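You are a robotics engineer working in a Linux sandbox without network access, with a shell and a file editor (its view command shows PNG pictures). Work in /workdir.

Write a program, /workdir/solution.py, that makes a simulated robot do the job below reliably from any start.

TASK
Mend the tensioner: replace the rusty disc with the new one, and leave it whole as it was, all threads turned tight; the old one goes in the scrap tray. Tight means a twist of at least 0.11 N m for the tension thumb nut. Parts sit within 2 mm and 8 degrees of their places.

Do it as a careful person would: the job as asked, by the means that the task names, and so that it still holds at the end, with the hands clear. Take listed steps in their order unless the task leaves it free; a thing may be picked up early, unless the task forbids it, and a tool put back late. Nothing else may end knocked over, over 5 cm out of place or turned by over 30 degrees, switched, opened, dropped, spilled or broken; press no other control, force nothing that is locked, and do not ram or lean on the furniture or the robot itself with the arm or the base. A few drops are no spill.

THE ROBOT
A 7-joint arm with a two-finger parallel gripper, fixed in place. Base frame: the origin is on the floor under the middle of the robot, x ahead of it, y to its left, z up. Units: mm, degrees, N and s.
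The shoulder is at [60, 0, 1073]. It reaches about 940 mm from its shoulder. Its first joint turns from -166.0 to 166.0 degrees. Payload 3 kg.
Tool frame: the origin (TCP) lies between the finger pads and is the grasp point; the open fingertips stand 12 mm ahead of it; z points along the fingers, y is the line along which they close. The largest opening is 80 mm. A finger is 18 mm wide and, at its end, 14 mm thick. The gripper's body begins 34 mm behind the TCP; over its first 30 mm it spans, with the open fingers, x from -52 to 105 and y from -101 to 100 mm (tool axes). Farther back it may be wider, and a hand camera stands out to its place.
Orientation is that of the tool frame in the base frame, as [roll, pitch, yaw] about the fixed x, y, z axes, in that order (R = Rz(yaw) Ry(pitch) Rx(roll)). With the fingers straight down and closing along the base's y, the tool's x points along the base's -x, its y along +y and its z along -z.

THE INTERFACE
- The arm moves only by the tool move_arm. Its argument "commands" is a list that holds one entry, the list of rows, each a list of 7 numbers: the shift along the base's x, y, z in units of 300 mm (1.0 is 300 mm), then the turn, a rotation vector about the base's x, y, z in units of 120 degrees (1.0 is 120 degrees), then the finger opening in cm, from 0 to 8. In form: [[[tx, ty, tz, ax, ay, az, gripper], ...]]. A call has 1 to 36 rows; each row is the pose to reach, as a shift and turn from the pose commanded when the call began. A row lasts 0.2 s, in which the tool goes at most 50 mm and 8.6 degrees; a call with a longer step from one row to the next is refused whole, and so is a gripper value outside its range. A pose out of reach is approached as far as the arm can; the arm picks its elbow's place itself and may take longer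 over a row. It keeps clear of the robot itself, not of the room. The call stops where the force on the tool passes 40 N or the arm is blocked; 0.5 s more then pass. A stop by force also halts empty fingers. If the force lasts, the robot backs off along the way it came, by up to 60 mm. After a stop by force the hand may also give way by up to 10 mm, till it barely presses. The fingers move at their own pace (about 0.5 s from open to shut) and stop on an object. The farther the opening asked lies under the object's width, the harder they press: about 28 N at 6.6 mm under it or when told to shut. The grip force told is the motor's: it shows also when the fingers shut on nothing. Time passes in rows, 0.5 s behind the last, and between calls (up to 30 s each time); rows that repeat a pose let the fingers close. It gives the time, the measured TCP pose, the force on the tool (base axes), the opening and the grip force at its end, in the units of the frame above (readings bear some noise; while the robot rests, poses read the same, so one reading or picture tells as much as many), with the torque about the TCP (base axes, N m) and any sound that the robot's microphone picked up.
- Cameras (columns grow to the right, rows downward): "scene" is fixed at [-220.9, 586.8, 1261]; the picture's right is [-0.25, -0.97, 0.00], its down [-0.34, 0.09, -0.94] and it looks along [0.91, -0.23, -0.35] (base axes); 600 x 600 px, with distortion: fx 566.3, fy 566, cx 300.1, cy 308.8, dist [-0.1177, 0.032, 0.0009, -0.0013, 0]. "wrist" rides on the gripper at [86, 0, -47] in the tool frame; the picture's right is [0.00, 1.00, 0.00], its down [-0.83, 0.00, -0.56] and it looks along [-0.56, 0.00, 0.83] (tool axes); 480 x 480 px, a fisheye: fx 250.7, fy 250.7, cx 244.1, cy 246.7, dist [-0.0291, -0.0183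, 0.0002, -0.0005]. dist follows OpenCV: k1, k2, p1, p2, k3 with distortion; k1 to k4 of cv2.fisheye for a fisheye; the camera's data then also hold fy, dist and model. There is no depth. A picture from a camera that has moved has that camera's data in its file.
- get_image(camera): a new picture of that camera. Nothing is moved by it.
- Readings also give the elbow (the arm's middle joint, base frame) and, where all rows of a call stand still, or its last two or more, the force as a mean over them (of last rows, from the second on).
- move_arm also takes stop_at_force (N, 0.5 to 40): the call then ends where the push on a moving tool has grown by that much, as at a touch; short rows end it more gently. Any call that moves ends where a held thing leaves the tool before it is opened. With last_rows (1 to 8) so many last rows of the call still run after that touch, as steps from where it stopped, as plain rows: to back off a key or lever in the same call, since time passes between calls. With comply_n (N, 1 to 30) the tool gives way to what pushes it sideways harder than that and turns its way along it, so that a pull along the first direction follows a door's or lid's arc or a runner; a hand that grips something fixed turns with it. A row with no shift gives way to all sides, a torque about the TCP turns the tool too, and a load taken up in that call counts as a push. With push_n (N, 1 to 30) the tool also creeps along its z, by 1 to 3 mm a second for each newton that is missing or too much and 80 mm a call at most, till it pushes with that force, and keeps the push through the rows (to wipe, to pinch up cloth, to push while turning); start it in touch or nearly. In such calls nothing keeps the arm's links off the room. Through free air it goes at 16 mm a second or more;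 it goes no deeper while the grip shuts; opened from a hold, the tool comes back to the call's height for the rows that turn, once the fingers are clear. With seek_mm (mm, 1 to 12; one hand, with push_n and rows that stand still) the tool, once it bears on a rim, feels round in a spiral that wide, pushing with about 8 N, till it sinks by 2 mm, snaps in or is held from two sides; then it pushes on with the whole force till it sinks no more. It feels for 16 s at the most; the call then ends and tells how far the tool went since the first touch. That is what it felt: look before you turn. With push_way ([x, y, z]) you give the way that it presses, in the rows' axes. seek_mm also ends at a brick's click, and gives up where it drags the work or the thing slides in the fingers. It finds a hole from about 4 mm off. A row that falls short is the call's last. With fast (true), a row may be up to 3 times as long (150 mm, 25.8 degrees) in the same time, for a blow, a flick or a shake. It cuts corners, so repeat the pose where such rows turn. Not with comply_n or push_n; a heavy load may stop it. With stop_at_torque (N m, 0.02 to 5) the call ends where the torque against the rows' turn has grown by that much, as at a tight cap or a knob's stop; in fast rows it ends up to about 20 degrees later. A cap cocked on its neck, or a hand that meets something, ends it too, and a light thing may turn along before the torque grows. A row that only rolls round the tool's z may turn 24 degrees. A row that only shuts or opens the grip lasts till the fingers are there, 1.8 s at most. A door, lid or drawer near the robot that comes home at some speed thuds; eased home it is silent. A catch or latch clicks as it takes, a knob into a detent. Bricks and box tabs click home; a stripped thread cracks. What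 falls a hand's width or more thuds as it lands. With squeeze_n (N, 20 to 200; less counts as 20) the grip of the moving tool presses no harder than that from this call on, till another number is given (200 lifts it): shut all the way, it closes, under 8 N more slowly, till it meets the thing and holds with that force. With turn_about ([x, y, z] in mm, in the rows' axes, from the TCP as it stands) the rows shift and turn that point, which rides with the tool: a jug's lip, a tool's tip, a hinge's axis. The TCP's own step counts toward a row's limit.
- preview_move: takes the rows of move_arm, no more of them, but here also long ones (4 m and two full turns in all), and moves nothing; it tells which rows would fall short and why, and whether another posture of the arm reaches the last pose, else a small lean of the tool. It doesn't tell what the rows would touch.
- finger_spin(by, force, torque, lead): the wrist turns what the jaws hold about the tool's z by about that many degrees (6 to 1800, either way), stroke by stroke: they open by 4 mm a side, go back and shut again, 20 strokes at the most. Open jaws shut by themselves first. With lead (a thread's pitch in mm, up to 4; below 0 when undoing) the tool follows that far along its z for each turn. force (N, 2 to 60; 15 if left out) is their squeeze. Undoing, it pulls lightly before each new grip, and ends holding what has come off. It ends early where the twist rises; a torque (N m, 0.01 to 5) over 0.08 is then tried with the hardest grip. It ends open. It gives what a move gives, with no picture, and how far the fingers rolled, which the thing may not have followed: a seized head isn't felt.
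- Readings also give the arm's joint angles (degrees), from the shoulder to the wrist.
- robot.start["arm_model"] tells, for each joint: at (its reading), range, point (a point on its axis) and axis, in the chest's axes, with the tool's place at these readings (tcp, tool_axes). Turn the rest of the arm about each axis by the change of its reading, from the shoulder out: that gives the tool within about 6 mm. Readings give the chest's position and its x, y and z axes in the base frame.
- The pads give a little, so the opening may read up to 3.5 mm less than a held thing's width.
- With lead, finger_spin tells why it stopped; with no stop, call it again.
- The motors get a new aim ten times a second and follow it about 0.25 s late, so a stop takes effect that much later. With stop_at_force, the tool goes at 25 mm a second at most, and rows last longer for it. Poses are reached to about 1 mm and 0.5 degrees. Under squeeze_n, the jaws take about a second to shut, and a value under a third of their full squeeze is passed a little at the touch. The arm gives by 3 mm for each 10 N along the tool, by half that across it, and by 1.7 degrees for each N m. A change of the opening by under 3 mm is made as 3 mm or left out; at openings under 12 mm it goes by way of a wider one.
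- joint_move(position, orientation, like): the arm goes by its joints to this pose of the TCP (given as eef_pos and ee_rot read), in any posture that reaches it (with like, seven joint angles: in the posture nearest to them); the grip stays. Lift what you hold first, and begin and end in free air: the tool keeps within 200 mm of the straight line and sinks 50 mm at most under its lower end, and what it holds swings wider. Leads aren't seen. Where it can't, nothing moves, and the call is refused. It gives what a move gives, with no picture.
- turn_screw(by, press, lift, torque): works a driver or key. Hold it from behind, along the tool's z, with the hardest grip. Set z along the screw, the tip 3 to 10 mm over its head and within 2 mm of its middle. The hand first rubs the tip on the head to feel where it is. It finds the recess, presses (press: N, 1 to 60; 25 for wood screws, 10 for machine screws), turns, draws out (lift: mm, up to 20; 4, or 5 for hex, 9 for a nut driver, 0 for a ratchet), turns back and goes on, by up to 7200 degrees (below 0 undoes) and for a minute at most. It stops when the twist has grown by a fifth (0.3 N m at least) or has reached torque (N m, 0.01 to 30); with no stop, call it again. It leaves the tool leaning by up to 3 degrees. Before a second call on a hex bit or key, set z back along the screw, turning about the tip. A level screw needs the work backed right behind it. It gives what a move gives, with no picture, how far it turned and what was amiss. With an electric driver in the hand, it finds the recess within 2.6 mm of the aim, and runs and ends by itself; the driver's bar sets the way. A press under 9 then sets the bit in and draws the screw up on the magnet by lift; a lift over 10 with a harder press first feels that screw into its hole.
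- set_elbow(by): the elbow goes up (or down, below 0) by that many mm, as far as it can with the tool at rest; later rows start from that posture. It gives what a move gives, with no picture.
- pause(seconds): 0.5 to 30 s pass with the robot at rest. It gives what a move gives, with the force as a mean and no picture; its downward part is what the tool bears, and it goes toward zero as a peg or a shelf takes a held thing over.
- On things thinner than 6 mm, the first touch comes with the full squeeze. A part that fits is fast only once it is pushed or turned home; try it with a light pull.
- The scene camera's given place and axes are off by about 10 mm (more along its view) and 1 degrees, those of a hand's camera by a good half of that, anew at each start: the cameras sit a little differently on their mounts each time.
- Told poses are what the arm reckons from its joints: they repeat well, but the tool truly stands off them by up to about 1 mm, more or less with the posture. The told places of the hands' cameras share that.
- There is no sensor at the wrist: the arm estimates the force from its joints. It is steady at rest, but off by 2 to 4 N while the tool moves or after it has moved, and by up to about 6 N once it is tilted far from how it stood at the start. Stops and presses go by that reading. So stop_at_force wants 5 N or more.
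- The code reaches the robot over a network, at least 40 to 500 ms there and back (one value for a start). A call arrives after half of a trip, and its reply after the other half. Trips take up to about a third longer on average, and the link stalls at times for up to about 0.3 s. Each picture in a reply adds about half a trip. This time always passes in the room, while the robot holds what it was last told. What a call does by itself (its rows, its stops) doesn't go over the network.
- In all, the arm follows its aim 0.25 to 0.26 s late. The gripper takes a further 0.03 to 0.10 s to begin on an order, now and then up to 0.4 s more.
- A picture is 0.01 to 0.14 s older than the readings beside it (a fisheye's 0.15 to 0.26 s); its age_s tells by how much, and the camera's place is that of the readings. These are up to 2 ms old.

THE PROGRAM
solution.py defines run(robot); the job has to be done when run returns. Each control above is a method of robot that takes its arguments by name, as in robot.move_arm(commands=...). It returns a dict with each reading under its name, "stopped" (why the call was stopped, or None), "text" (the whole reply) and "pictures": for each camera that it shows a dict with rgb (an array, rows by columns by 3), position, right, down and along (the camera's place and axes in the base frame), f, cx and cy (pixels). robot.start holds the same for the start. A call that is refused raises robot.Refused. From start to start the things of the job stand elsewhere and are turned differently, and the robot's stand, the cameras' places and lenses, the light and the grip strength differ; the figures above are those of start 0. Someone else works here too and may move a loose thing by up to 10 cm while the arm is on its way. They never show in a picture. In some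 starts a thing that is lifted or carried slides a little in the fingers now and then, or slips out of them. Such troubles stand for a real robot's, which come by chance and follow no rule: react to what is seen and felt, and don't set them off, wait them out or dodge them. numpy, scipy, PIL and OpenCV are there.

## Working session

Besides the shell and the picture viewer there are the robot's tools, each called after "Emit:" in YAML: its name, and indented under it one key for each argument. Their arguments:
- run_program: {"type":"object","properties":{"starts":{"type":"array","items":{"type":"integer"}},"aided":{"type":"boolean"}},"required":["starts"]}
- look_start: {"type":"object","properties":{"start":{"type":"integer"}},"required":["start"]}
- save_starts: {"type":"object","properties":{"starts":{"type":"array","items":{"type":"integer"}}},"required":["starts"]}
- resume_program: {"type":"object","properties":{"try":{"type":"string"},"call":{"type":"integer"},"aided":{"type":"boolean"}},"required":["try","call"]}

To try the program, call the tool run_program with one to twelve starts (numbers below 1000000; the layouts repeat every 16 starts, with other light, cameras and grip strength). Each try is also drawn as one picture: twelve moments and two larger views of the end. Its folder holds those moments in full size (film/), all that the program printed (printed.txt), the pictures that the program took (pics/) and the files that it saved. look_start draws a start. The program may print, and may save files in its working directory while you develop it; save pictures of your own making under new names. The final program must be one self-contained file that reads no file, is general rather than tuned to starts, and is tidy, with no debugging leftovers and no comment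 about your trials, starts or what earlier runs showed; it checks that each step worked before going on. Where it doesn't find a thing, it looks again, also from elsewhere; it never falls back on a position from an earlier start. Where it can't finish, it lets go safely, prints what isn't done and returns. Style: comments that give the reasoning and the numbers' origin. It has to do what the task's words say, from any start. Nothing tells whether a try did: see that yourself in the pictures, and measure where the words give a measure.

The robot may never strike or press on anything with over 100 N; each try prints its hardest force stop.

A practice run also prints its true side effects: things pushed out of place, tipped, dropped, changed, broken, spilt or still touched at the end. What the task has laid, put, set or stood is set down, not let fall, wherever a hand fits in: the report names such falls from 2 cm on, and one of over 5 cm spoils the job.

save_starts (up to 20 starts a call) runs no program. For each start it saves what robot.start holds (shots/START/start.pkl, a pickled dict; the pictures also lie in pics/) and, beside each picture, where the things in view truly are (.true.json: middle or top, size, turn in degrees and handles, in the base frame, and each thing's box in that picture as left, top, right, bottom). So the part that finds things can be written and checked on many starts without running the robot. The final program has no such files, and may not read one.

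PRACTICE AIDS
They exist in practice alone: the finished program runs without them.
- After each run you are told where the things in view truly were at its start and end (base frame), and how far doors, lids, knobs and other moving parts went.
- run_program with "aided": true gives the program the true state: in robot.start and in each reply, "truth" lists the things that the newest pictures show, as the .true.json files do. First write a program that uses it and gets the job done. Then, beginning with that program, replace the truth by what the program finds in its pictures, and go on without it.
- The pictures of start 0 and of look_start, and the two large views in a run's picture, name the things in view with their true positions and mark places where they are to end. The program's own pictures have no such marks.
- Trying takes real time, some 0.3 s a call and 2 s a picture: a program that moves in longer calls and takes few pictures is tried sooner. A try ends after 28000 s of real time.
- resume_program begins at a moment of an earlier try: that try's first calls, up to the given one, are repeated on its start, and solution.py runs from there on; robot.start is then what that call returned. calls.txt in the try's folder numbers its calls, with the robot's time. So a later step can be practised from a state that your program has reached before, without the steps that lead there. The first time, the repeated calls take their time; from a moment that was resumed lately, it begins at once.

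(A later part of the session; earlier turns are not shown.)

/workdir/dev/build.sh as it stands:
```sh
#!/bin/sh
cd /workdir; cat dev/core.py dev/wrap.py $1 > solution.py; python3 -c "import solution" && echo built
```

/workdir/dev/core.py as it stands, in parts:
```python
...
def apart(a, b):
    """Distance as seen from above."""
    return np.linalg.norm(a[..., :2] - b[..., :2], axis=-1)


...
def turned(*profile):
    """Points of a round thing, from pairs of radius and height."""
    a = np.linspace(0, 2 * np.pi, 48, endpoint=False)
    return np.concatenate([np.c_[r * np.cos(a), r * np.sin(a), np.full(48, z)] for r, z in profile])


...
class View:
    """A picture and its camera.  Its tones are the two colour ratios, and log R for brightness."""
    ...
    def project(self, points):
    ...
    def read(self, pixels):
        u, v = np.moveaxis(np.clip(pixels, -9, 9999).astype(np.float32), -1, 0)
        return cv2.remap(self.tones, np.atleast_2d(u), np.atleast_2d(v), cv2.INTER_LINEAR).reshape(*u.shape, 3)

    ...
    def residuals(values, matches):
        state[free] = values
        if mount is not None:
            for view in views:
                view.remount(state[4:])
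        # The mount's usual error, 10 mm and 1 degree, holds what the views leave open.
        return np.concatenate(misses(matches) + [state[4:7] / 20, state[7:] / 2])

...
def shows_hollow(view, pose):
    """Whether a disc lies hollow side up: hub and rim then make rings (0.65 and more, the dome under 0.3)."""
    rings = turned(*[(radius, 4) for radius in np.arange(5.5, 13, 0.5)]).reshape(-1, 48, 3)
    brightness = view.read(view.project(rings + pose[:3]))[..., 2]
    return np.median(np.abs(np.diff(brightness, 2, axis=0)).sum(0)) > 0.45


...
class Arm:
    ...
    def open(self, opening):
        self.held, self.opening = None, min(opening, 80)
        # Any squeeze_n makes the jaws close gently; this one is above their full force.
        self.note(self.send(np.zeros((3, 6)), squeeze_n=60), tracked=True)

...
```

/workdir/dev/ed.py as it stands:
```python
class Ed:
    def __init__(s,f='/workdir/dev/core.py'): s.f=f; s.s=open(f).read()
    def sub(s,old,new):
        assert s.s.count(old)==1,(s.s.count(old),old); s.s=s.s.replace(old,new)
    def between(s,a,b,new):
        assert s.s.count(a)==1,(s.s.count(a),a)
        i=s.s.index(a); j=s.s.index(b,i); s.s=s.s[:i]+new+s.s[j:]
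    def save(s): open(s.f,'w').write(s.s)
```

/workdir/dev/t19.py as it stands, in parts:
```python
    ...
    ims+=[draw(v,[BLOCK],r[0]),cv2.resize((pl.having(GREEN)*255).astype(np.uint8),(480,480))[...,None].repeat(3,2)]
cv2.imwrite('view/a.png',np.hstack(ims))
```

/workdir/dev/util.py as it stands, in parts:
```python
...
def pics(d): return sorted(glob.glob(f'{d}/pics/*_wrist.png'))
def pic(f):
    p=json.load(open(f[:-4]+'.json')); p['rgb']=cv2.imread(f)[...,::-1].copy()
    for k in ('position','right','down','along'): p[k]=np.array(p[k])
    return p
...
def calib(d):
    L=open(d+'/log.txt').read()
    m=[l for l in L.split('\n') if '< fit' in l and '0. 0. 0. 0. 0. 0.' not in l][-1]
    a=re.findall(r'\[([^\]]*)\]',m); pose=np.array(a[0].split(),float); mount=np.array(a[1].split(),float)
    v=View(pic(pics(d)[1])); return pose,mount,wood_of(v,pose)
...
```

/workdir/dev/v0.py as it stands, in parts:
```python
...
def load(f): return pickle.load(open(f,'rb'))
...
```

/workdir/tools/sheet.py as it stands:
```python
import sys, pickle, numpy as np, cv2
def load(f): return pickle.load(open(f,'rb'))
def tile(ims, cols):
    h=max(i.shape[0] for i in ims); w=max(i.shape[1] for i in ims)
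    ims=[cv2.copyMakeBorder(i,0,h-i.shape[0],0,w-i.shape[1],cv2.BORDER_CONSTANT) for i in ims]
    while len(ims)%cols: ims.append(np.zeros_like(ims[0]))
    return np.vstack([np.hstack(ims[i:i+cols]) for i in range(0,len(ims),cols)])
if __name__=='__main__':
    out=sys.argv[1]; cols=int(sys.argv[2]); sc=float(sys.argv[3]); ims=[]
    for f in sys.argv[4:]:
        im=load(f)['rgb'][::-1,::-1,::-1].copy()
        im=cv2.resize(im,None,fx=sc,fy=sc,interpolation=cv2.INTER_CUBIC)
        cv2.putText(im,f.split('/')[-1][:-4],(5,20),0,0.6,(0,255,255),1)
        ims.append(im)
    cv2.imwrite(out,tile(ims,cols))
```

```bash
cd /workdir; sed -n '266,345p' runs/018_start16/log.txt | cut -c1-170; echo; sed -n '356,385p' runs/018_start30/log.txt | cut -c1-170;  echo; sed -n '364,392p' runs/018_start20/log.txt | cut -c1-170
```

```text
> locate good disc
> inspect good disc [364.7 604.2 820.7]
    #133 t=391.3 move_a 4  p=[364.9, 604.4, 960.2] r=[-179.7, 0.0, -135.1] w=41.8 F=[1.4, 2.0, 1.9] Tz=0.08  
    #135 picture 26
  < fit ([365.2 602.5 820.7   0. ] [0. 0. 0. 0. 0. 0.] 1.00)
  < fit ([365.8 603.  818.8   0. ] [0. 0. 0. 0. 0. 0.] 1.00)
    #136 t=394.2 move_a 3  p=[366.0, 602.9, 903.1] r=[-179.7, 0.0, -135.1] w=41.8 F=[-0.1, 0.3, 1.3] Tz=-0.03  
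    #138 picture 27
  < fit ([365.1 602.2 820.9   0. ] [0. 0. 0. 0. 0. 0.] 1.00)
  < fit ([365.1 602.3 820.7   0. ] [0. 0. 0. 0. 0. 0.] 1.00)
    #139 t=398.4 move_a 9  p=[365.6, 602.7, 1154.3] r=[179.9, -0.1, -135.1] w=41.8 F=[2.2, 0.0, 1.5] Tz=0.11  
    #140 t=399.7 move_a 3  p=[322.7, 562.3, 1155.5] r=[179.9, 0.0, -135.1] w=41.8 F=[2.7, 0.6, 2.2] Tz=0.05  
    #142 picture 28
  < fit ([365.7 601.2 828.7  44.9] [0. 0. 0. 0. 0. 0.] 0.79)
    #143 t=405.3 move_a 15  p=[540.9, 612.4, 960.1] r=[179.9, -0.2, -135.1] w=41.8 F=[1.5, 1.1, 0.2] Tz=0.21  
> inspect good disc [365.7 601.2 828.7]
    #144 t=407.5 move_a 7  p=[365.5, 601.6, 960.7] r=[179.9, 0.1, -135.1] w=41.8 F=[1.6, -0.1, 0.4] Tz=0.08  
    #146 picture 29
  < fit ([362.5 600.4 828.7   0. ] [0. 0. 0. 0. 0. 0.] 0.68)
  < fit ([365.8 603.1 819.2   0. ] [0. 0. 0. 0. 0. 0.] 1.00)
    #147 t=410.4 move_a 3  p=[365.8, 602.9, 903.6] r=[179.9, 0.1, -135.1] w=41.8 F=[0.8, -0.1, 2.3] Tz=0.02  
    #149 picture 30
  < fit ([365.1 602.6 820.9   0. ] [0. 0. 0. 0. 0. 0.] 1.00)
  < fit ([365.1 602.6 820.7   0. ] [0. 0. 0. 0. 0. 0.] 1.00)
    #150 t=414.8 move_a 10  p=[541.4, 612.0, 960.0] r=[179.9, 0.0, -135.1] w=41.8 F=[0.6, 0.4, 1.2] Tz=0.05  
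  < fit ([306.1 568.4 828.7 134.9] [0. 0. 0. 0. 0. 0.] 0.36)
  < fit ([319.6 535.6 828.7 134.9] [0. 0. 0. 0. 0. 0.] 0.17)
  < fit ([346.4 509.1 828.7 134.9] [0. 0. 0. 0. 0. 0.] 0.29)
  < fit ([251.5 603.3 828.7 134.9] [0. 0. 0. 0. 0. 0.] 0.33)
  < fit ([387.9 470.4 828.7 134.9] [0. 0. 0. 0. 0. 0.] 0.29)
  < fit ([525.9 589.  828.7 134.9] [0. 0. 0. 0. 0. 0.] 0.22)
  < fit ([557.3 645.9 828.7 134.9] [0. 0. 0. 0. 0. 0.] 0.51)
  < fit ([540.7 219.8 828.7  44.9] [0. 0. 0. 0. 0. 0.] 0.25)
  < fit ([517.4 192.8 828.7  44.9] [0. 0. 0. 0. 0. 0.] 0.19)
  < fit ([574.  172.4 828.7 134.9] [0. 0. 0. 0. 0. 0.] 0.26)
  < fit ([894.8 443.7 828.7 141.6] [0. 0. 0. 0. 0. 0.] 0.46)
    #151 t=417.4 move_a 7  p=[518.9, 583.7, 1155.3] r=[179.9, 0.1, -135.1] w=41.8 F=[1.5, 1.6, 1.1] Tz=0.1  
    #152 t=420.1 move_a 10  p=[215.7, 668.0, 1154.7] r=[-180.0, 0.1, -135.1] w=41.8 F=[1.9, 1.0, 0.5] Tz=0.0  
    #154 picture 31
  < fit ([362.1 603.8 828.7 179.9] [0. 0. 0. 0. 0. 0.] 0.90)
    #155 t=426.3 move_a 18  p=[541.6, 612.0, 960.2] r=[179.9, 0.0, -135.1] w=41.8 F=[0.7, 3.3, 0.5] Tz=-0.05  
> inspect good disc [362.1 603.8 828.7]
    #156 t=428.5 move_a 7  p=[361.9, 604.4, 960.6] r=[179.9, 0.1, -135.1] w=41.8 F=[1.5, 0.9, -1.5] Tz=0.01  
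    #158 picture 32
  < fit ([362.4 600.3 828.7   0. ] [0. 0. 0. 0. 0. 0.] 0.61)
  < fit ([365.6 602.9 819.5   0. ] [0. 0. 0. 0. 0. 0.] 1.00)
    #159 t=431.4 move_a 3  p=[365.4, 602.8, 903.8] r=[179.9, 0.0, -135.1] w=41.8 F=[-0.5, -0.4, 2.2] Tz=0.03  
    #161 picture 33
  < fit ([365.  602.2 821.5   0. ] [0. 0. 0. 0. 0. 0.] 1.00)
  < fit ([365.4 602.5 820.7   0. ] [0. 0. 0. 0. 0. 0.] 1.00)
  < inspect [365.4 602.5 820.7]
  < locate [365.4 602.5 820.7]
    #162 t=435.9 move_a 11 {'stop_at_force': 7.0} p=[365.6, 602.5, 853.1] r=[179.9, 0.0, -135.1] w=41.8 F=[0.7, 1.8, 2.6] Tz=0.17  
      T disc [323. 634. 822.] yaw -42.0 tilt 0
    #163 t=438.6 move_a 9 {'stop_at_force': 7.0} p=[365.8, 602.5, 832.9] r=[179.9, 0.0, -135.1] w=41.8 F=[1.9, 1.8, 3.2] Tz=0.13  stopped in row 9: the force on the tool 
    #164 t=439.7 move_a 2  p=[365.8, 602.5, 832.8] r=[179.9, 0.0, -135.1] w=41.8 F=[1.7, 1.8, 3.3] Tz=0.12  
    #165 t=441.2 move_a 3 {'squeeze_n': 60} p=[365.8, 602.5, 832.8] r=[-179.8, -0.4, -135.1] w=22.7 F=[1.1, -1.0, 2.0] Tz=0.2  
    #166 t=442.8 move_a 3 {'squeeze_n': 60} p=[365.8, 602.5, 832.9] r=[-179.8, -0.4, -135.1] w=41.8 F=[1.6, -0.7, 2.1] Tz=0.2  
  < close_on False
  < pick_up False
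> pick_up good disc
    #167 t=444.1 move_a 3  p=[365.3, 602.7, 885.4] r=[-179.7, 0.3, -135.1] w=41.8 F=[-0.6, -0.2, 0.4] Tz=0.03  
    #168 t=445.4 move_a 3 {'squeeze_n': 60} p=[365.3, 602.7, 885.1] r=[-179.7, 0.3, -135.1] w=41.8 F=[-0.6, -0.2, 0.4] Tz=0.03  
> locate good disc
> inspect good disc [365.4 602.5 820.7]
    #169 t=448.3 move_a 11  p=[540.9, 612.0, 960.6] r=[179.9, -0.1, -135.1] w=41.8 F=[1.3, 1.8, 0.6] Tz=0.07  
    #170 t=450.9 move_a 9  p=[540.7, 612.6, 960.6] r=[-179.9, -0.1, 164.9] w=41.8 F=[0.2, 0.5, 1.1] Tz=0.09  
    #171 t=453.0 move_a 7  p=[365.6, 602.5, 961.0] r=[-179.9, 0.0, 165.1] w=41.8 F=[2.5, 1.1, 0.6] Tz=0.1  
    #173 picture 34
  < fit ([365.4 602.5 820.7   0. ] [0. 0. 0. 0. 0. 0.] 0.00)
  < fit ([365.4 602.5 820.7   0. ] [0. 0. 0. 0. 0. 0.] 0.00)
    #174 t=456.6 move_a 7  p=[365.4, 602.4, 1155.3] r=[-179.9, -0.1, 165.1] w=41.8 F=[0.0, -0.7, 0.9] Tz=0.01  
    #175 t=459.2 move_a 9  p=[323.2, 560.3, 1155.7] r=[-180.0, 0.0, -134.9] w=41.8 F=[1.9, 1.8, 2.5] Tz=-0.02  
    #177 picture 35
  < fit ([322.4 632.8 828.7  89.9] [0. 0. 0. 0. 0. 0.] 0.75)
    #178 t=464.7 move_a 15  p=[541.3, 612.8, 960.3] r=[-179.9, 0.0, -135.1] w=41.8 F=[-1.0, 2.4, 0.6] Tz=0.11  
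> inspect good disc [322.4 632.8 828.7]
    #179 t=467.1 move_a 8  p=[322.4, 632.7, 960.5] r=[-180.0, 0.1, -135.1] w=41.8 F=[-0.7, 1.1, 2.8] Tz=0.03  
    #181 picture 36
  < fit ([320.4 632.6 828.7   0. ] [0. 0. 0. 0. 0. 0.] 0.65)

> locate good disc
> inspect good disc [578.  406.5 820.9]
    #181 t=473.0 move_a 4  p=[613.3, 470.4, 961.1] r=[179.9, -0.1, -135.4] w=41.7 F=[-0.5, -0.9, -0.9] Tz=0.02  
    #182 t=474.3 move_a 3  p=[613.8, 470.2, 961.2] r=[179.8, 0.0, -150.5] w=41.7 F=[-0.7, 1.4, 1.4] Tz=0.17  
    #183 t=475.8 move_a 4  p=[578.3, 406.6, 961.0] r=[-179.9, -0.2, -150.4] w=41.7 F=[0.5, 1.1, 0.3] Tz=0.05  
    #185 picture 32
  < fit ([574.3 415.9 820.9   0. ] [0. 0. 0. 0. 0. 0.] 0.68)
  < fit ([578.  418.3 812.7   0. ] [0. 0. 0. 0. 0. 0.] 1.00)
    #186 t=478.8 move_a 3  p=[577.9, 418.3, 904.0] r=[-179.9, -0.2, -150.4] w=41.7 F=[-0.7, 1.6, -1.5] Tz=0.26  
    #188 picture 33
  < fit ([577.4 418.  815.1   0. ] [0. 0. 0. 0. 0. 0.] 0.99)
  < fit ([577.5 418.  815.1   0. ] [0. 0. 0. 0. 0. 0.] 0.99)
    #189 t=483.0 move_a 9  p=[577.5, 418.8, 1155.6] r=[-179.9, 0.1, -150.4] w=41.7 F=[-0.1, 1.4, 0.7] Tz=-0.08  
    #190 t=484.4 move_a 3  p=[534.9, 364.7, 1154.4] r=[-179.8, 0.0, -135.0] w=41.7 F=[-0.1, 0.3, 0.3] Tz=-0.02  
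    #192 picture 34
  < fit ([573.2 413.3 828.9  44.8] [0. 0. 0. 0. 0. 0.] 1.00)
    #193 t=489.5 move_a 12  p=[613.9, 470.4, 961.1] r=[180.0, 0.1, -135.2] w=41.7 F=[0.2, 0.8, 0.4] Tz=0.01  
> inspect good disc [573.2 413.3 828.9]
    #194 t=491.3 move_a 5  p=[613.4, 470.5, 960.8] r=[-179.8, -0.1, -165.5] w=41.7 F=[-0.1, 0.7, -1.5] Tz=-0.01  
    #195 t=492.6 move_a 3  p=[572.5, 413.2, 960.9] r=[-180.0, 0.0, -165.3] w=41.7 F=[1.0, 0.8, 0.6] Tz=0.0  
    #197 picture 35
  < fit ([569.7 414.7 828.9   0. ] [0. 0. 0. 0. 0. 0.] 0.47)
  < fit ([578.2 417.4 812.5   0. ] [0. 0. 0. 0. 0. 0.] 1.00)
    #198 t=495.6 move_a 3  p=[577.9, 417.6, 903.4] r=[-179.9, -0.1, -165.3] w=41.7 F=[-0.4, 0.2, 0.6] Tz=-0.08  
    #200 picture 36
  < fit ([577.3 417.2 815.6   0. ] [0. 0. 0. 0. 0. 0.] 0.96)
  < fit ([577.7 417.2 815.6   0. ] [0. 0. 0. 0. 0. 0.] 0.99)
    #201 t=499.3 move_a 6  p=[613.7, 469.9, 960.7] r=[-179.9, -0.1, -165.3] w=41.7 F=[0.4, 0.5, -2.2] Tz=-0.02  
    #202 t=501.0 move_a 5  p=[613.1, 471.0, 961.4] r=[-179.8, 0.0, -135.3] w=41.7 F=[-1.0, 1.7, 0.0] Tz=-0.11  
    #203 t=502.1 move_a 2  p=[613.2, 470.8, 961.1] r=[-179.8, -0.1, -135.5] w=41.7 F=[-0.9, 0.9, -1.6] Tz=-0.17  

> locate rusty disc
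> inspect rusty disc [679.9 413.6 820. ]
    #190 t=472.9 move_a 2  p=[679.9, 413.6, 960.4] r=[-180.0, -0.1, -134.7] w=41.4 F=[-0.7, 0.6, 0.2] Tz=0.02  
    #192 picture 36
  < fit ([679.9 413.6 820.    0. ] [0. 0. 0. 0. 0. 0.] 0.00)
  < fit ([679.9 413.6 820.    0. ] [0. 0. 0. 0. 0. 0.] 0.00)
    #193 t=476.3 move_a 7  p=[677.1, 411.4, 1155.0] r=[179.9, 0.0, -134.7] w=41.4 F=[1.4, 2.4, 0.9] Tz=0.17  
    #194 t=477.6 move_a 3  p=[637.6, 370.4, 1154.9] r=[-180.0, 0.0, -134.7] w=41.4 F=[0.3, 1.2, 0.6] Tz=0.14  
    #196 picture 37
  < fit ([688.6 314.3 828.  134.8] [0. 0. 0. 0. 0. 0.] 1.00)
    #197 t=482.6 move_a 13  p=[576.6, 504.7, 959.5] r=[-180.0, -0.1, -134.7] w=41.4 F=[1.1, 1.7, 1.1] Tz=-0.09  
> inspect rusty disc [688.6 314.3 828. ]
    #198 t=483.7 move_a 2  p=[576.6, 504.6, 959.7] r=[-180.0, -0.1, -134.7] w=41.4 F=[1.3, 1.7, 1.1] Tz=-0.1  
    #199 t=485.7 move_a 7  p=[577.0, 504.7, 1154.9] r=[179.9, 0.2, -134.6] w=41.4 F=[1.0, 1.5, 1.2] Tz=0.08  
    #200 t=486.9 move_a 3  p=[531.2, 476.5, 1155.4] r=[179.9, 0.2, -134.7] w=41.4 F=[0.3, 1.9, 0.5] Tz=0.06  
    #202 picture 38
  < fit ([686.1 316.3 828.  134.8] [0. 0. 0. 0. 0. 0.] 1.00)
    #203 t=491.5 move_a 10  p=[576.7, 504.8, 959.3] r=[179.9, 0.2, -134.7] w=41.4 F=[0.6, 2.5, 0.3] Tz=0.08  
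> inspect rusty disc [686.1 316.3 828. ]
    #204 t=492.6 move_a 2  p=[576.8, 504.7, 959.6] r=[179.9, 0.2, -134.7] w=41.4 F=[0.6, 2.4, 0.4] Tz=0.07  
  < fit ([776.1 596.4 828.   44.8] [0. 0. 0. 0. 0. 0.] 0.29)
    #205 t=494.7 move_a 7  p=[576.3, 504.4, 1154.9] r=[179.9, 0.2, -134.6] w=41.4 F=[0.8, 1.6, -0.3] Tz=0.04  
    #206 t=497.3 move_a 10  p=[744.7, 264.8, 1155.3] r=[179.9, 0.1, -134.6] w=41.4 F=[2.0, 1.5, -0.1] Tz=0.09  
    #208 picture 39
  < fit ([690.7 312.5 828.  134.8] [0. 0. 0. 0. 0. 0.] 1.00)
    #209 t=503.0 move_a 17  p=[576.6, 504.8, 960.0] r=[-180.0, 0.1, -134.6] w=41.4 F=[2.8, 1.6, 0.7] Tz=0.15  
> inspect rusty disc [690.7 312.5 828. ]
    #210 t=504.1 move_a 2  p=[576.6, 504.8, 960.0] r=[-180.0, 0.1, -134.6] w=41.4 F=[2.9, 1.6, 0.8] Tz=0.15  
  < fit ([871.  515.2 828.   44.8] [0. 0. 0. 0. 0. 0.] 0.26)
```

```bash
cd /workdir; sed -n '345,365p' runs/018_start16/log.txt | cut -c1-170; cat > dev/t20.py <<'E'
from util import *
ims=[]
for d,ks in (('runs/018_start16',[27,30,33,35,36,37]),('runs/018_start30',[33,34,36]),('runs/018_start20',[37,38,39])):
    P=pics(d)
    for k in ks: 
        im=cv2.imread(P[k])[::-1,::-1].copy(); cv2.putText(im,f'{d[-2:]}:{k}',(5,20),0,.7,(0,255,255),2); ims.append(im[120:])
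cv2.imwrite('view/a.png',np.vstack([np.hstack(ims[i:i+4]) for i in (0,4,8)]))
E
python3 dev/t20.py; ls runs/018_start16/pics | head
```

```text
  < fit ([320.4 632.6 828.7   0. ] [0. 0. 0. 0. 0. 0.] 0.65)
  < fit ([323.6 635.5 819.3   0. ] [0. 0. 0. 0. 0. 0.] 1.00)
    #182 t=470.0 move_a 3  p=[323.8, 635.2, 904.0] r=[-180.0, 0.1, -135.1] w=41.8 F=[0.9, 1.5, -0.1] Tz=0.18  
    #184 picture 37
  < fit ([323.  634.6 821.4   0. ] [0. 0. 0. 0. 0. 0.] 0.99)
  < fit ([323.4 634.9 820.7   0. ] [0. 0. 0. 0. 0. 0.] 1.00)
    #185 t=474.7 move_a 11  p=[541.7, 612.1, 960.5] r=[-180.0, 0.0, -135.1] w=41.8 F=[0.0, -0.1, 1.1] Tz=0.11  
  < fit ([306.  566.3 828.7 134.9] [0. 0. 0. 0. 0. 0.] 0.24)
  < fit ([354.  521.4 828.7 139.7] [0. 0. 0. 0. 0. 0.] 0.32)
  < fit ([251.6 602.7 828.7 134.9] [0. 0. 0. 0. 0. 0.] 0.29)
  < fit ([398.7 476.2 828.7 134.9] [0. 0. 0. 0. 0. 0.] 0.36)
  < fit ([522.1 592.4 828.7 134.9] [0. 0. 0. 0. 0. 0.] 0.22)
  < fit ([556.9 645.8 828.7 134.9] [0. 0. 0. 0. 0. 0.] 0.42)
  < fit ([536.3 209.1 828.7  44.9] [0. 0. 0. 0. 0. 0.] 0.24)
  < fit ([890.6 441.5 828.7 141.7] [0. 0. 0. 0. 0. 0.] 0.49)
    #186 t=477.2 move_a 7  p=[518.4, 583.7, 1155.0] r=[-179.9, 0.0, -135.1] w=41.8 F=[0.7, 0.2, 0.9] Tz=0.08  
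    #187 t=480.1 move_a 10  p=[217.0, 665.9, 1154.9] r=[-180.0, 0.0, -135.1] w=41.8 F=[2.5, 0.4, -0.6] Tz=-0.01  
    #189 picture 38
  < fit ([321.5 634.6 828.7  44.9] [0. 0. 0. 0. 0. 0.] 0.74)
    #190 t=486.3 move_a 18  p=[541.6, 612.1, 959.8] r=[-180.0, 0.0, -135.1] w=41.8 F=[1.8, -0.7, 0.6] Tz=0.09  
> inspect good disc [321.5 634.6 828.7]
000_scene.json
000_scene.png
000_wrist.json
000_wrist.png
005_wrist.json
005_wrist.png
008_wrist.json
008_wrist.png
012_wrist.json
012_wrist.png
```

View /workdir/view/a.png

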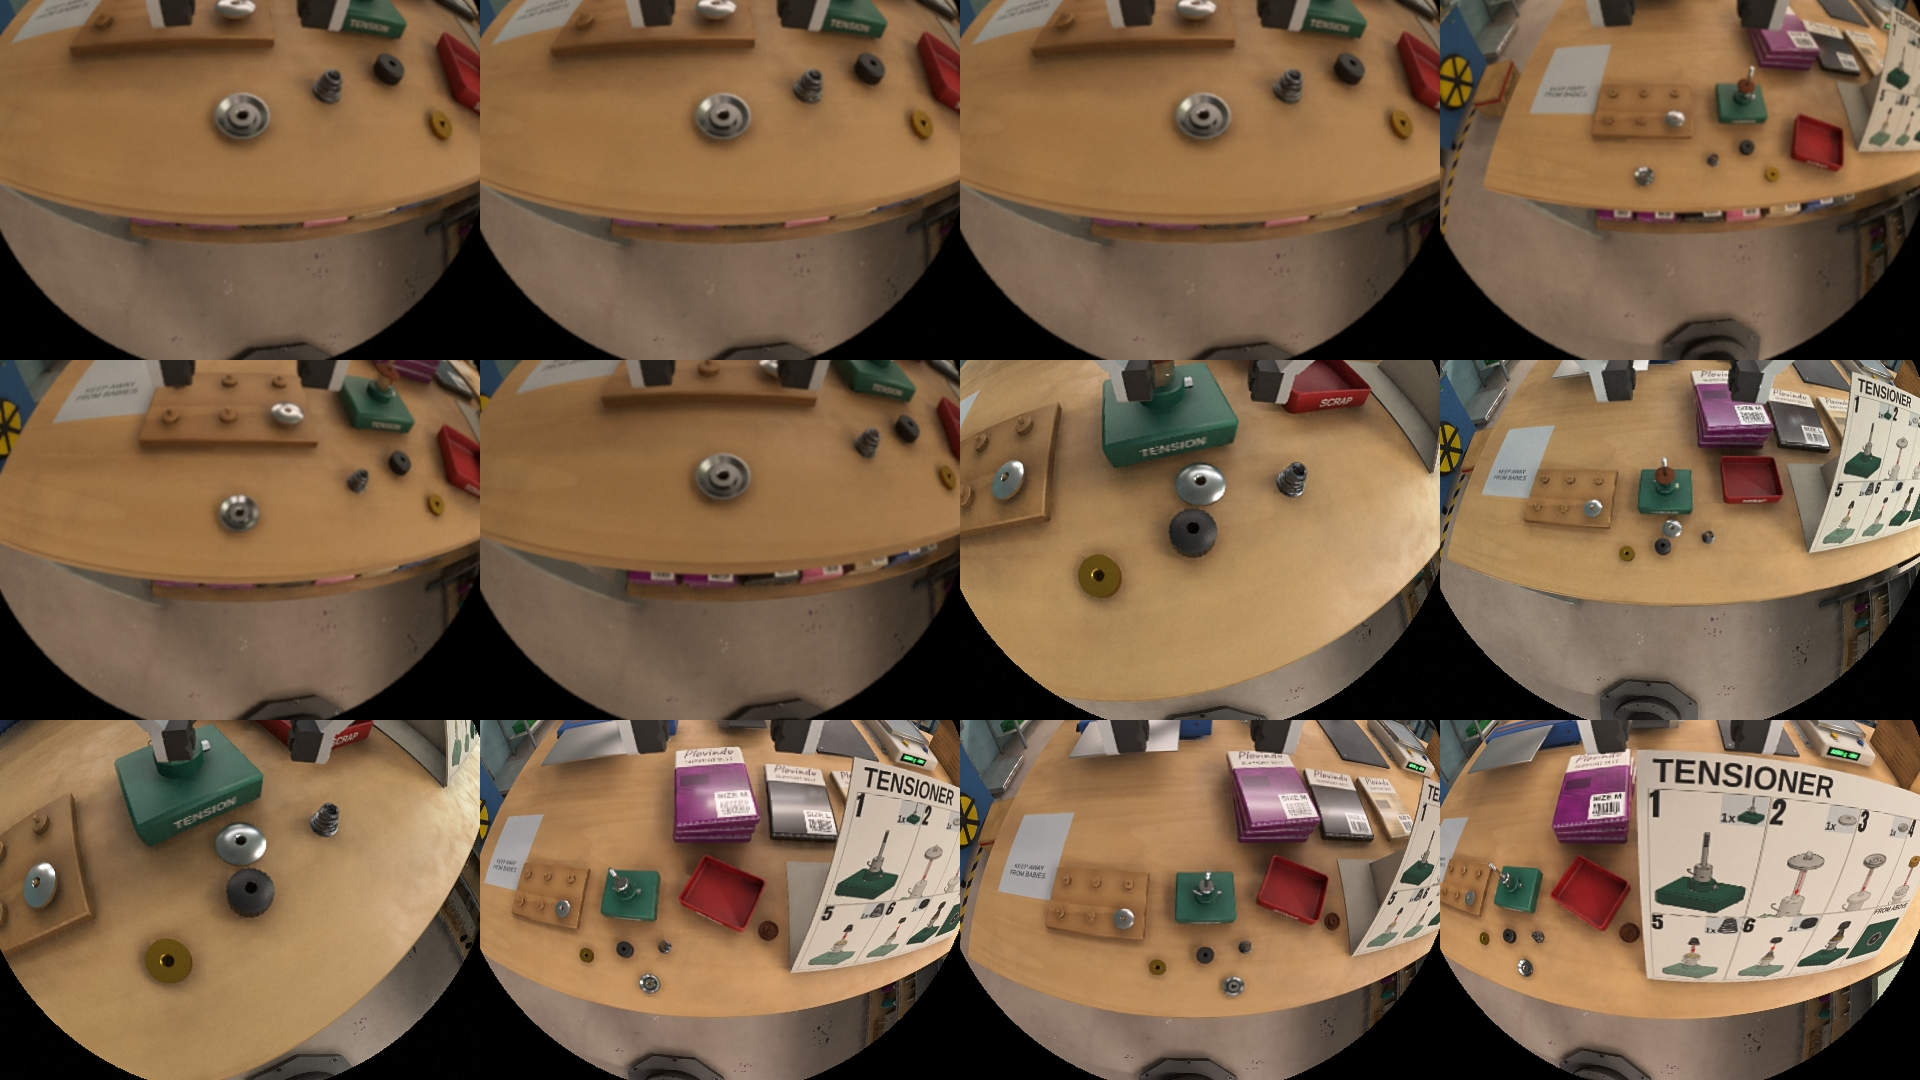

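```bash
cd /workdir; export OMP_NUM_THREADS=1; cat > dev/t21.py <<'E'
from util import *
data=[]
for d in sorted(glob.glob('runs/01[4-8]_*')):
    try: pose,mount,wood=calib(d)
    except Exception as e: print(d,'skip',e); continue
    L=open(d+'/log.txt').read().split('\n'); P=pics(d)
    for i,l in enumerate(L):
        if l.startswith('> inspect good disc') or l.startswith('> inspect new disc'):
            j=i+1; ks=[]; fits=[]
            while j<len(L) and not L[j].startswith('>') and len(fits)<4:
                if ' picture ' in L[j]: ks.append(int(L[j].split()[-1]))
                if '< fit' in L[j]: fits.append(L[j])
                j+=1
            if len(ks)==2 and len(fits)==4:
                p=np.array(re.findall(r'\[([^\]]*)\]',fits[-1])[0].split(),float); m=float(fits[-1].split()[-1][:-1])
                p3=np.array(re.findall(r'\[([^\]]*)\]',fits[-2])[0].split(),float)
                if m>.65 and len(p)==4: data.append(dict(d=d,part=l.split()[2],f=P[ks[1]],f0=P[ks[0]],pose=p,free=p3,mount=mount,wood=wood,block=pose))
pickle.dump(data,open('dev/hollow.pkl','wb')); print(len(data))
ims=[]
for x in data:
    v=View(pic(x['f']),x['wood'],x['mount'])
    rings = turned(*[(radius, 4) for radius in np.arange(5.5, 13, 0.5)]).reshape(-1, 48, 3)
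    b = v.read(v.project(rings + x['pose'][:3]))[..., 2]
    x['s']=np.median(np.abs(np.diff(b, 2, axis=0)).sum(0))
    g=np.arange(-20,20.1,.4); X,Y=np.meshgrid(g,g); px=v.project(np.dstack([X,Y,0*X+4])+x['pose'][:3]).astype(np.float32)
    im=cv2.remap(v.camera['rgb'][...,::-1].copy(),px[...,0],px[...,1],cv2.INTER_CUBIC)
    cv2.putText(im,f"{x['d'][-2:]} {x['part'][0]} {x['s']:.2f}",(1,11),0,.4,(0,255,255),1); cv2.putText(im,f"{x['free'][2]-x['block'][2]:.1f}",(1,98),0,.4,(0,255,255),1); x['im']=im
data.sort(key=lambda x:(x['part'],x['s']))
ims=[x['im'] for x in data]; n=18
ims+= [0*ims[0]]*(-len(ims)%n)
cv2.imwrite('view/a.png',np.vstack([np.hstack(ims[i:i+n]) for i in range(0,len(ims),n)]))
E
python3 dev/t21.py
```

```text
runs/014_start1 skip list index out of range
runs/014_start11 skip list index out of range
runs/014_start12 skip list index out of range
runs/014_start13 skip list index out of range
runs/014_start14 skip list index out of range
runs/014_start15 skip list index out of range
runs/014_start2 skip list index out of range
runs/014_start4 skip list index out of range
runs/014_start5 skip list index out of range
runs/014_start6 skip list index out of range
runs/014_start7 skip list index out of range
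runs/014_start9 skip list index out of range
runs/015_start5 skip list index out of range
runs/015_start7 skip list index out of range
runs/017_start24 skip list index out of range
runs/018_start22 skip list index out of range
127
```

View /workdir/view/a.png

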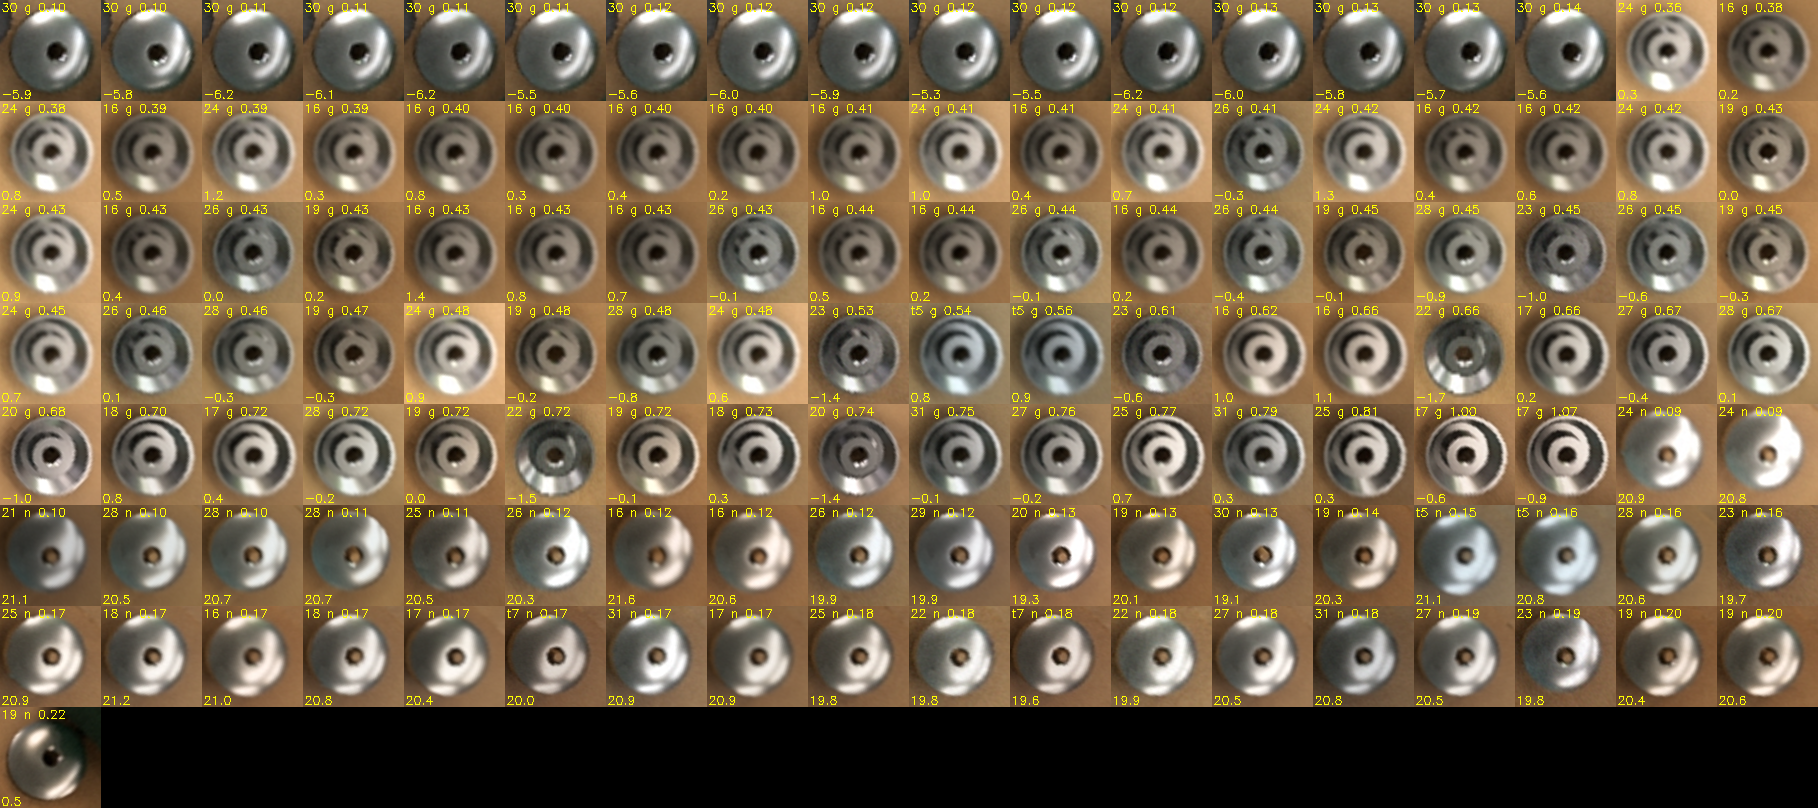

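```bash
cd /workdir; export OMP_NUM_THREADS=1; cat > dev/t22.py <<'E'
from util import *
data=pickle.load(open('dev/hollow.pkl','rb'))
R=np.arange(4,15.1,.5)
for x in data:
    x['hollow']= x['part']=='good' and x['free'][2]-x['block'][2]>-4
    x['b']=[]
    for extra in (0,0.8):
        p=pic(x['f'])
        if extra: p['rgb']=cv2.GaussianBlur(p['rgb'],(0,0),extra)
        v=View(p,x['wood'],x['mount'])
        rings = turned(*[(r, 4) for r in R]).reshape(-1, 48, 3)
        x['b'].append(v.read(v.project(rings + x['pose'][:3]))[..., 2])
def rep(name,f):
    h=[f(b) for x in data if x['hollow'] for b in x['b']]; d=[f(b) for x in data if not x['hollow'] for b in x['b']]
    print(f'{name:40s} hollow {min(h):.3f}..{max(h):.3f} dome {min(d):.3f}..{max(d):.3f} ratio {min(h)/max(max(d),1e-3):.2f}')
def sel(b,a,c): return b[(R>=a)&(R<=c)]
for a,c in ((5.5,12.5),(5.5,11.5),(6,12),(5,13),(6,14)):
  for q in (25,50):
    for k in (1,2,3,4,5):
        rep(f'{a} {c} k{k} q{q}',lambda b:(lambda s:np.percentile(np.abs(s[2*k:]-2*s[k:-k]+s[:-2*k]).mean(0),q))(sel(b,a,c)))
for hol in (True,False):
    B=np.array([np.median(x['b'][0]-x['b'][0][(R>=6)&(R<=13)].mean(0),1) for x in data if x['hollow']==hol]); print(B.min(0)); print(B.max(0))
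print(R)
E
python3 dev/t22.py | sort -k11 -n -r | awk '{print}' | cut -c1-200 | (head -60) | sort -t' ' -k1,1 | awk '/ratio/{if($NF>1.7)print;next}{print}'
```

```text
[ 0.13  0.25  0.34  0.36  0.32  0.25  0.21  0.16  0.12  0.09  0.08  0.04  0.02  0.04  0.07  0.02  0.01  0.01  0.01  0.01  0.02 -0.   -0.02]
[ 4.   4.5  5.   5.5  6.   6.5  7.   7.5  8.   8.5  9.   9.5 10.  10.5 11.  11.5 12.  12.5 13.  13.5 14.  14.5 15. ]
[-0.03  0.12  0.12  0.03  0.05  0.1  -0.02 -0.17 -0.28 -0.29 -0.19 -0.09 -0.05 -0.03 -0.01 -0.12 -0.34 -0.44 -0.5  -0.48 -0.36 -0.13  0.05]
[-0.28 -0.22 -0.17 -0.15 -0.09 -0.08 -0.09 -0.06 -0.03 -0.01 -0.02 -0.07 -0.09 -0.13 -0.15 -0.18 -0.23 -0.31 -0.4  -0.4  -0.39 -0.34 -0.35]
[0.21 0.35 0.46 0.5  0.51 0.49 0.33 0.13 0.08 0.08 0.11 0.06 0.05 0.08 0.15 0.16 0.17 0.15 0.15 0.19 0.21 0.23 0.29]
```

```bash
cd /workdir; export OMP_NUM_THREADS=1; python3 dev/t22.py | grep ratio | awk '{print $NF, $0}' | sort -n -r | head -12 | cut -c1-200
```

```text
1.65 6 12 k3 q50                              hollow 0.163..0.581 dome 0.034..0.099 ratio 1.65
1.65 6 12 k2 q50                              hollow 0.083..0.308 dome 0.018..0.050 ratio 1.65
1.64 5.5 11.5 k5 q50                          hollow 0.372..0.957 dome 0.083..0.226 ratio 1.64
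1.58 5.5 11.5 k4 q50                          hollow 0.264..0.716 dome 0.053..0.167 ratio 1.58
1.58 5.5 11.5 k2 q50                          hollow 0.079..0.273 dome 0.016..0.050 ratio 1.58
1.51 6 12 k4 q50                              hollow 0.254..0.739 dome 0.056..0.168 ratio 1.51
1.45 5.5 12.5 k3 q50                          hollow 0.154..0.532 dome 0.036..0.106 ratio 1.45
1.45 5.5 11.5 k3 q50                          hollow 0.156..0.490 dome 0.035..0.108 ratio 1.45
1.43 6 12 k1 q50                              hollow 0.022..0.088 dome 0.005..0.015 ratio 1.43
1.41 5.5 12.5 k2 q50                          hollow 0.078..0.278 dome 0.019..0.055 ratio 1.41
1.38 5.5 11.5 k5 q25                          hollow 0.160..0.522 dome 0.022..0.115 ratio 1.38
1.35 5.5 11.5 k1 q50                          hollow 0.021..0.083 dome 0.005..0.016 ratio 1.35
```

```bash
cd /workdir; export OMP_NUM_THREADS=1; cat > /tmp/e.py <<'E'
import sys; sys.path.insert(0,'dev')
from ed import Ed
e=Ed()
e.sub("""        residuals(best.x, [])
""","""        residuals(best.x, [])
        if np.abs(state[:3] - pose[:3]).max() > 60:     # too few edges to hold it: the fit has run away
            return np.array(pose), state[4:], 0.0
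""")
e.between("def shows_hollow(","# ---------------------------------------------------------------- moving",'''def shows_hollow(view, pose):
    """Whether a disc lies hollow side up: hub and rim then make rings (0.2 and more; the dome's glints under 0.1)."""
    rings = turned(*[(radius, 4) for radius in np.arange(6, 12.1, 0.5)]).reshape(-1, 48, 3)
    light = view.read(view.project(rings + pose[:3]))[..., 2]
    return np.median(np.abs(light[6:] - 2 * light[3:-3] + light[:-6]).mean(0)) > 0.14


''')
e.sub("""            if sightings[-1] is None:
                return False
""","""            if sightings[-1] is None or apart(sightings[-1], self.block) > 45:     # more than the mount explains
                return False
""")
e.save()
E
python3 /tmp/e.py; cat >> dev/t22.py <<'E'
f=lambda b:(lambda s:np.median(np.abs(s[6:]-2*s[3:-3]+s[:-6]).mean(0)))(sel(b,6,12))
print('H',np.sort([f(x['b'][0]) for x in data if x['hollow']])[:8]); print('D',np.sort([f(x['b'][0]) for x in data if not x['hollow']])[-8:])
E
python3 dev/t22.py | tail -2; sh dev/build.sh
```

```text
H [0.2  0.21 0.21 0.21 0.22 0.22 0.22 0.22]
D [0.08 0.08 0.09 0.09 0.1  0.1  0.1  0.1 ]
built
```

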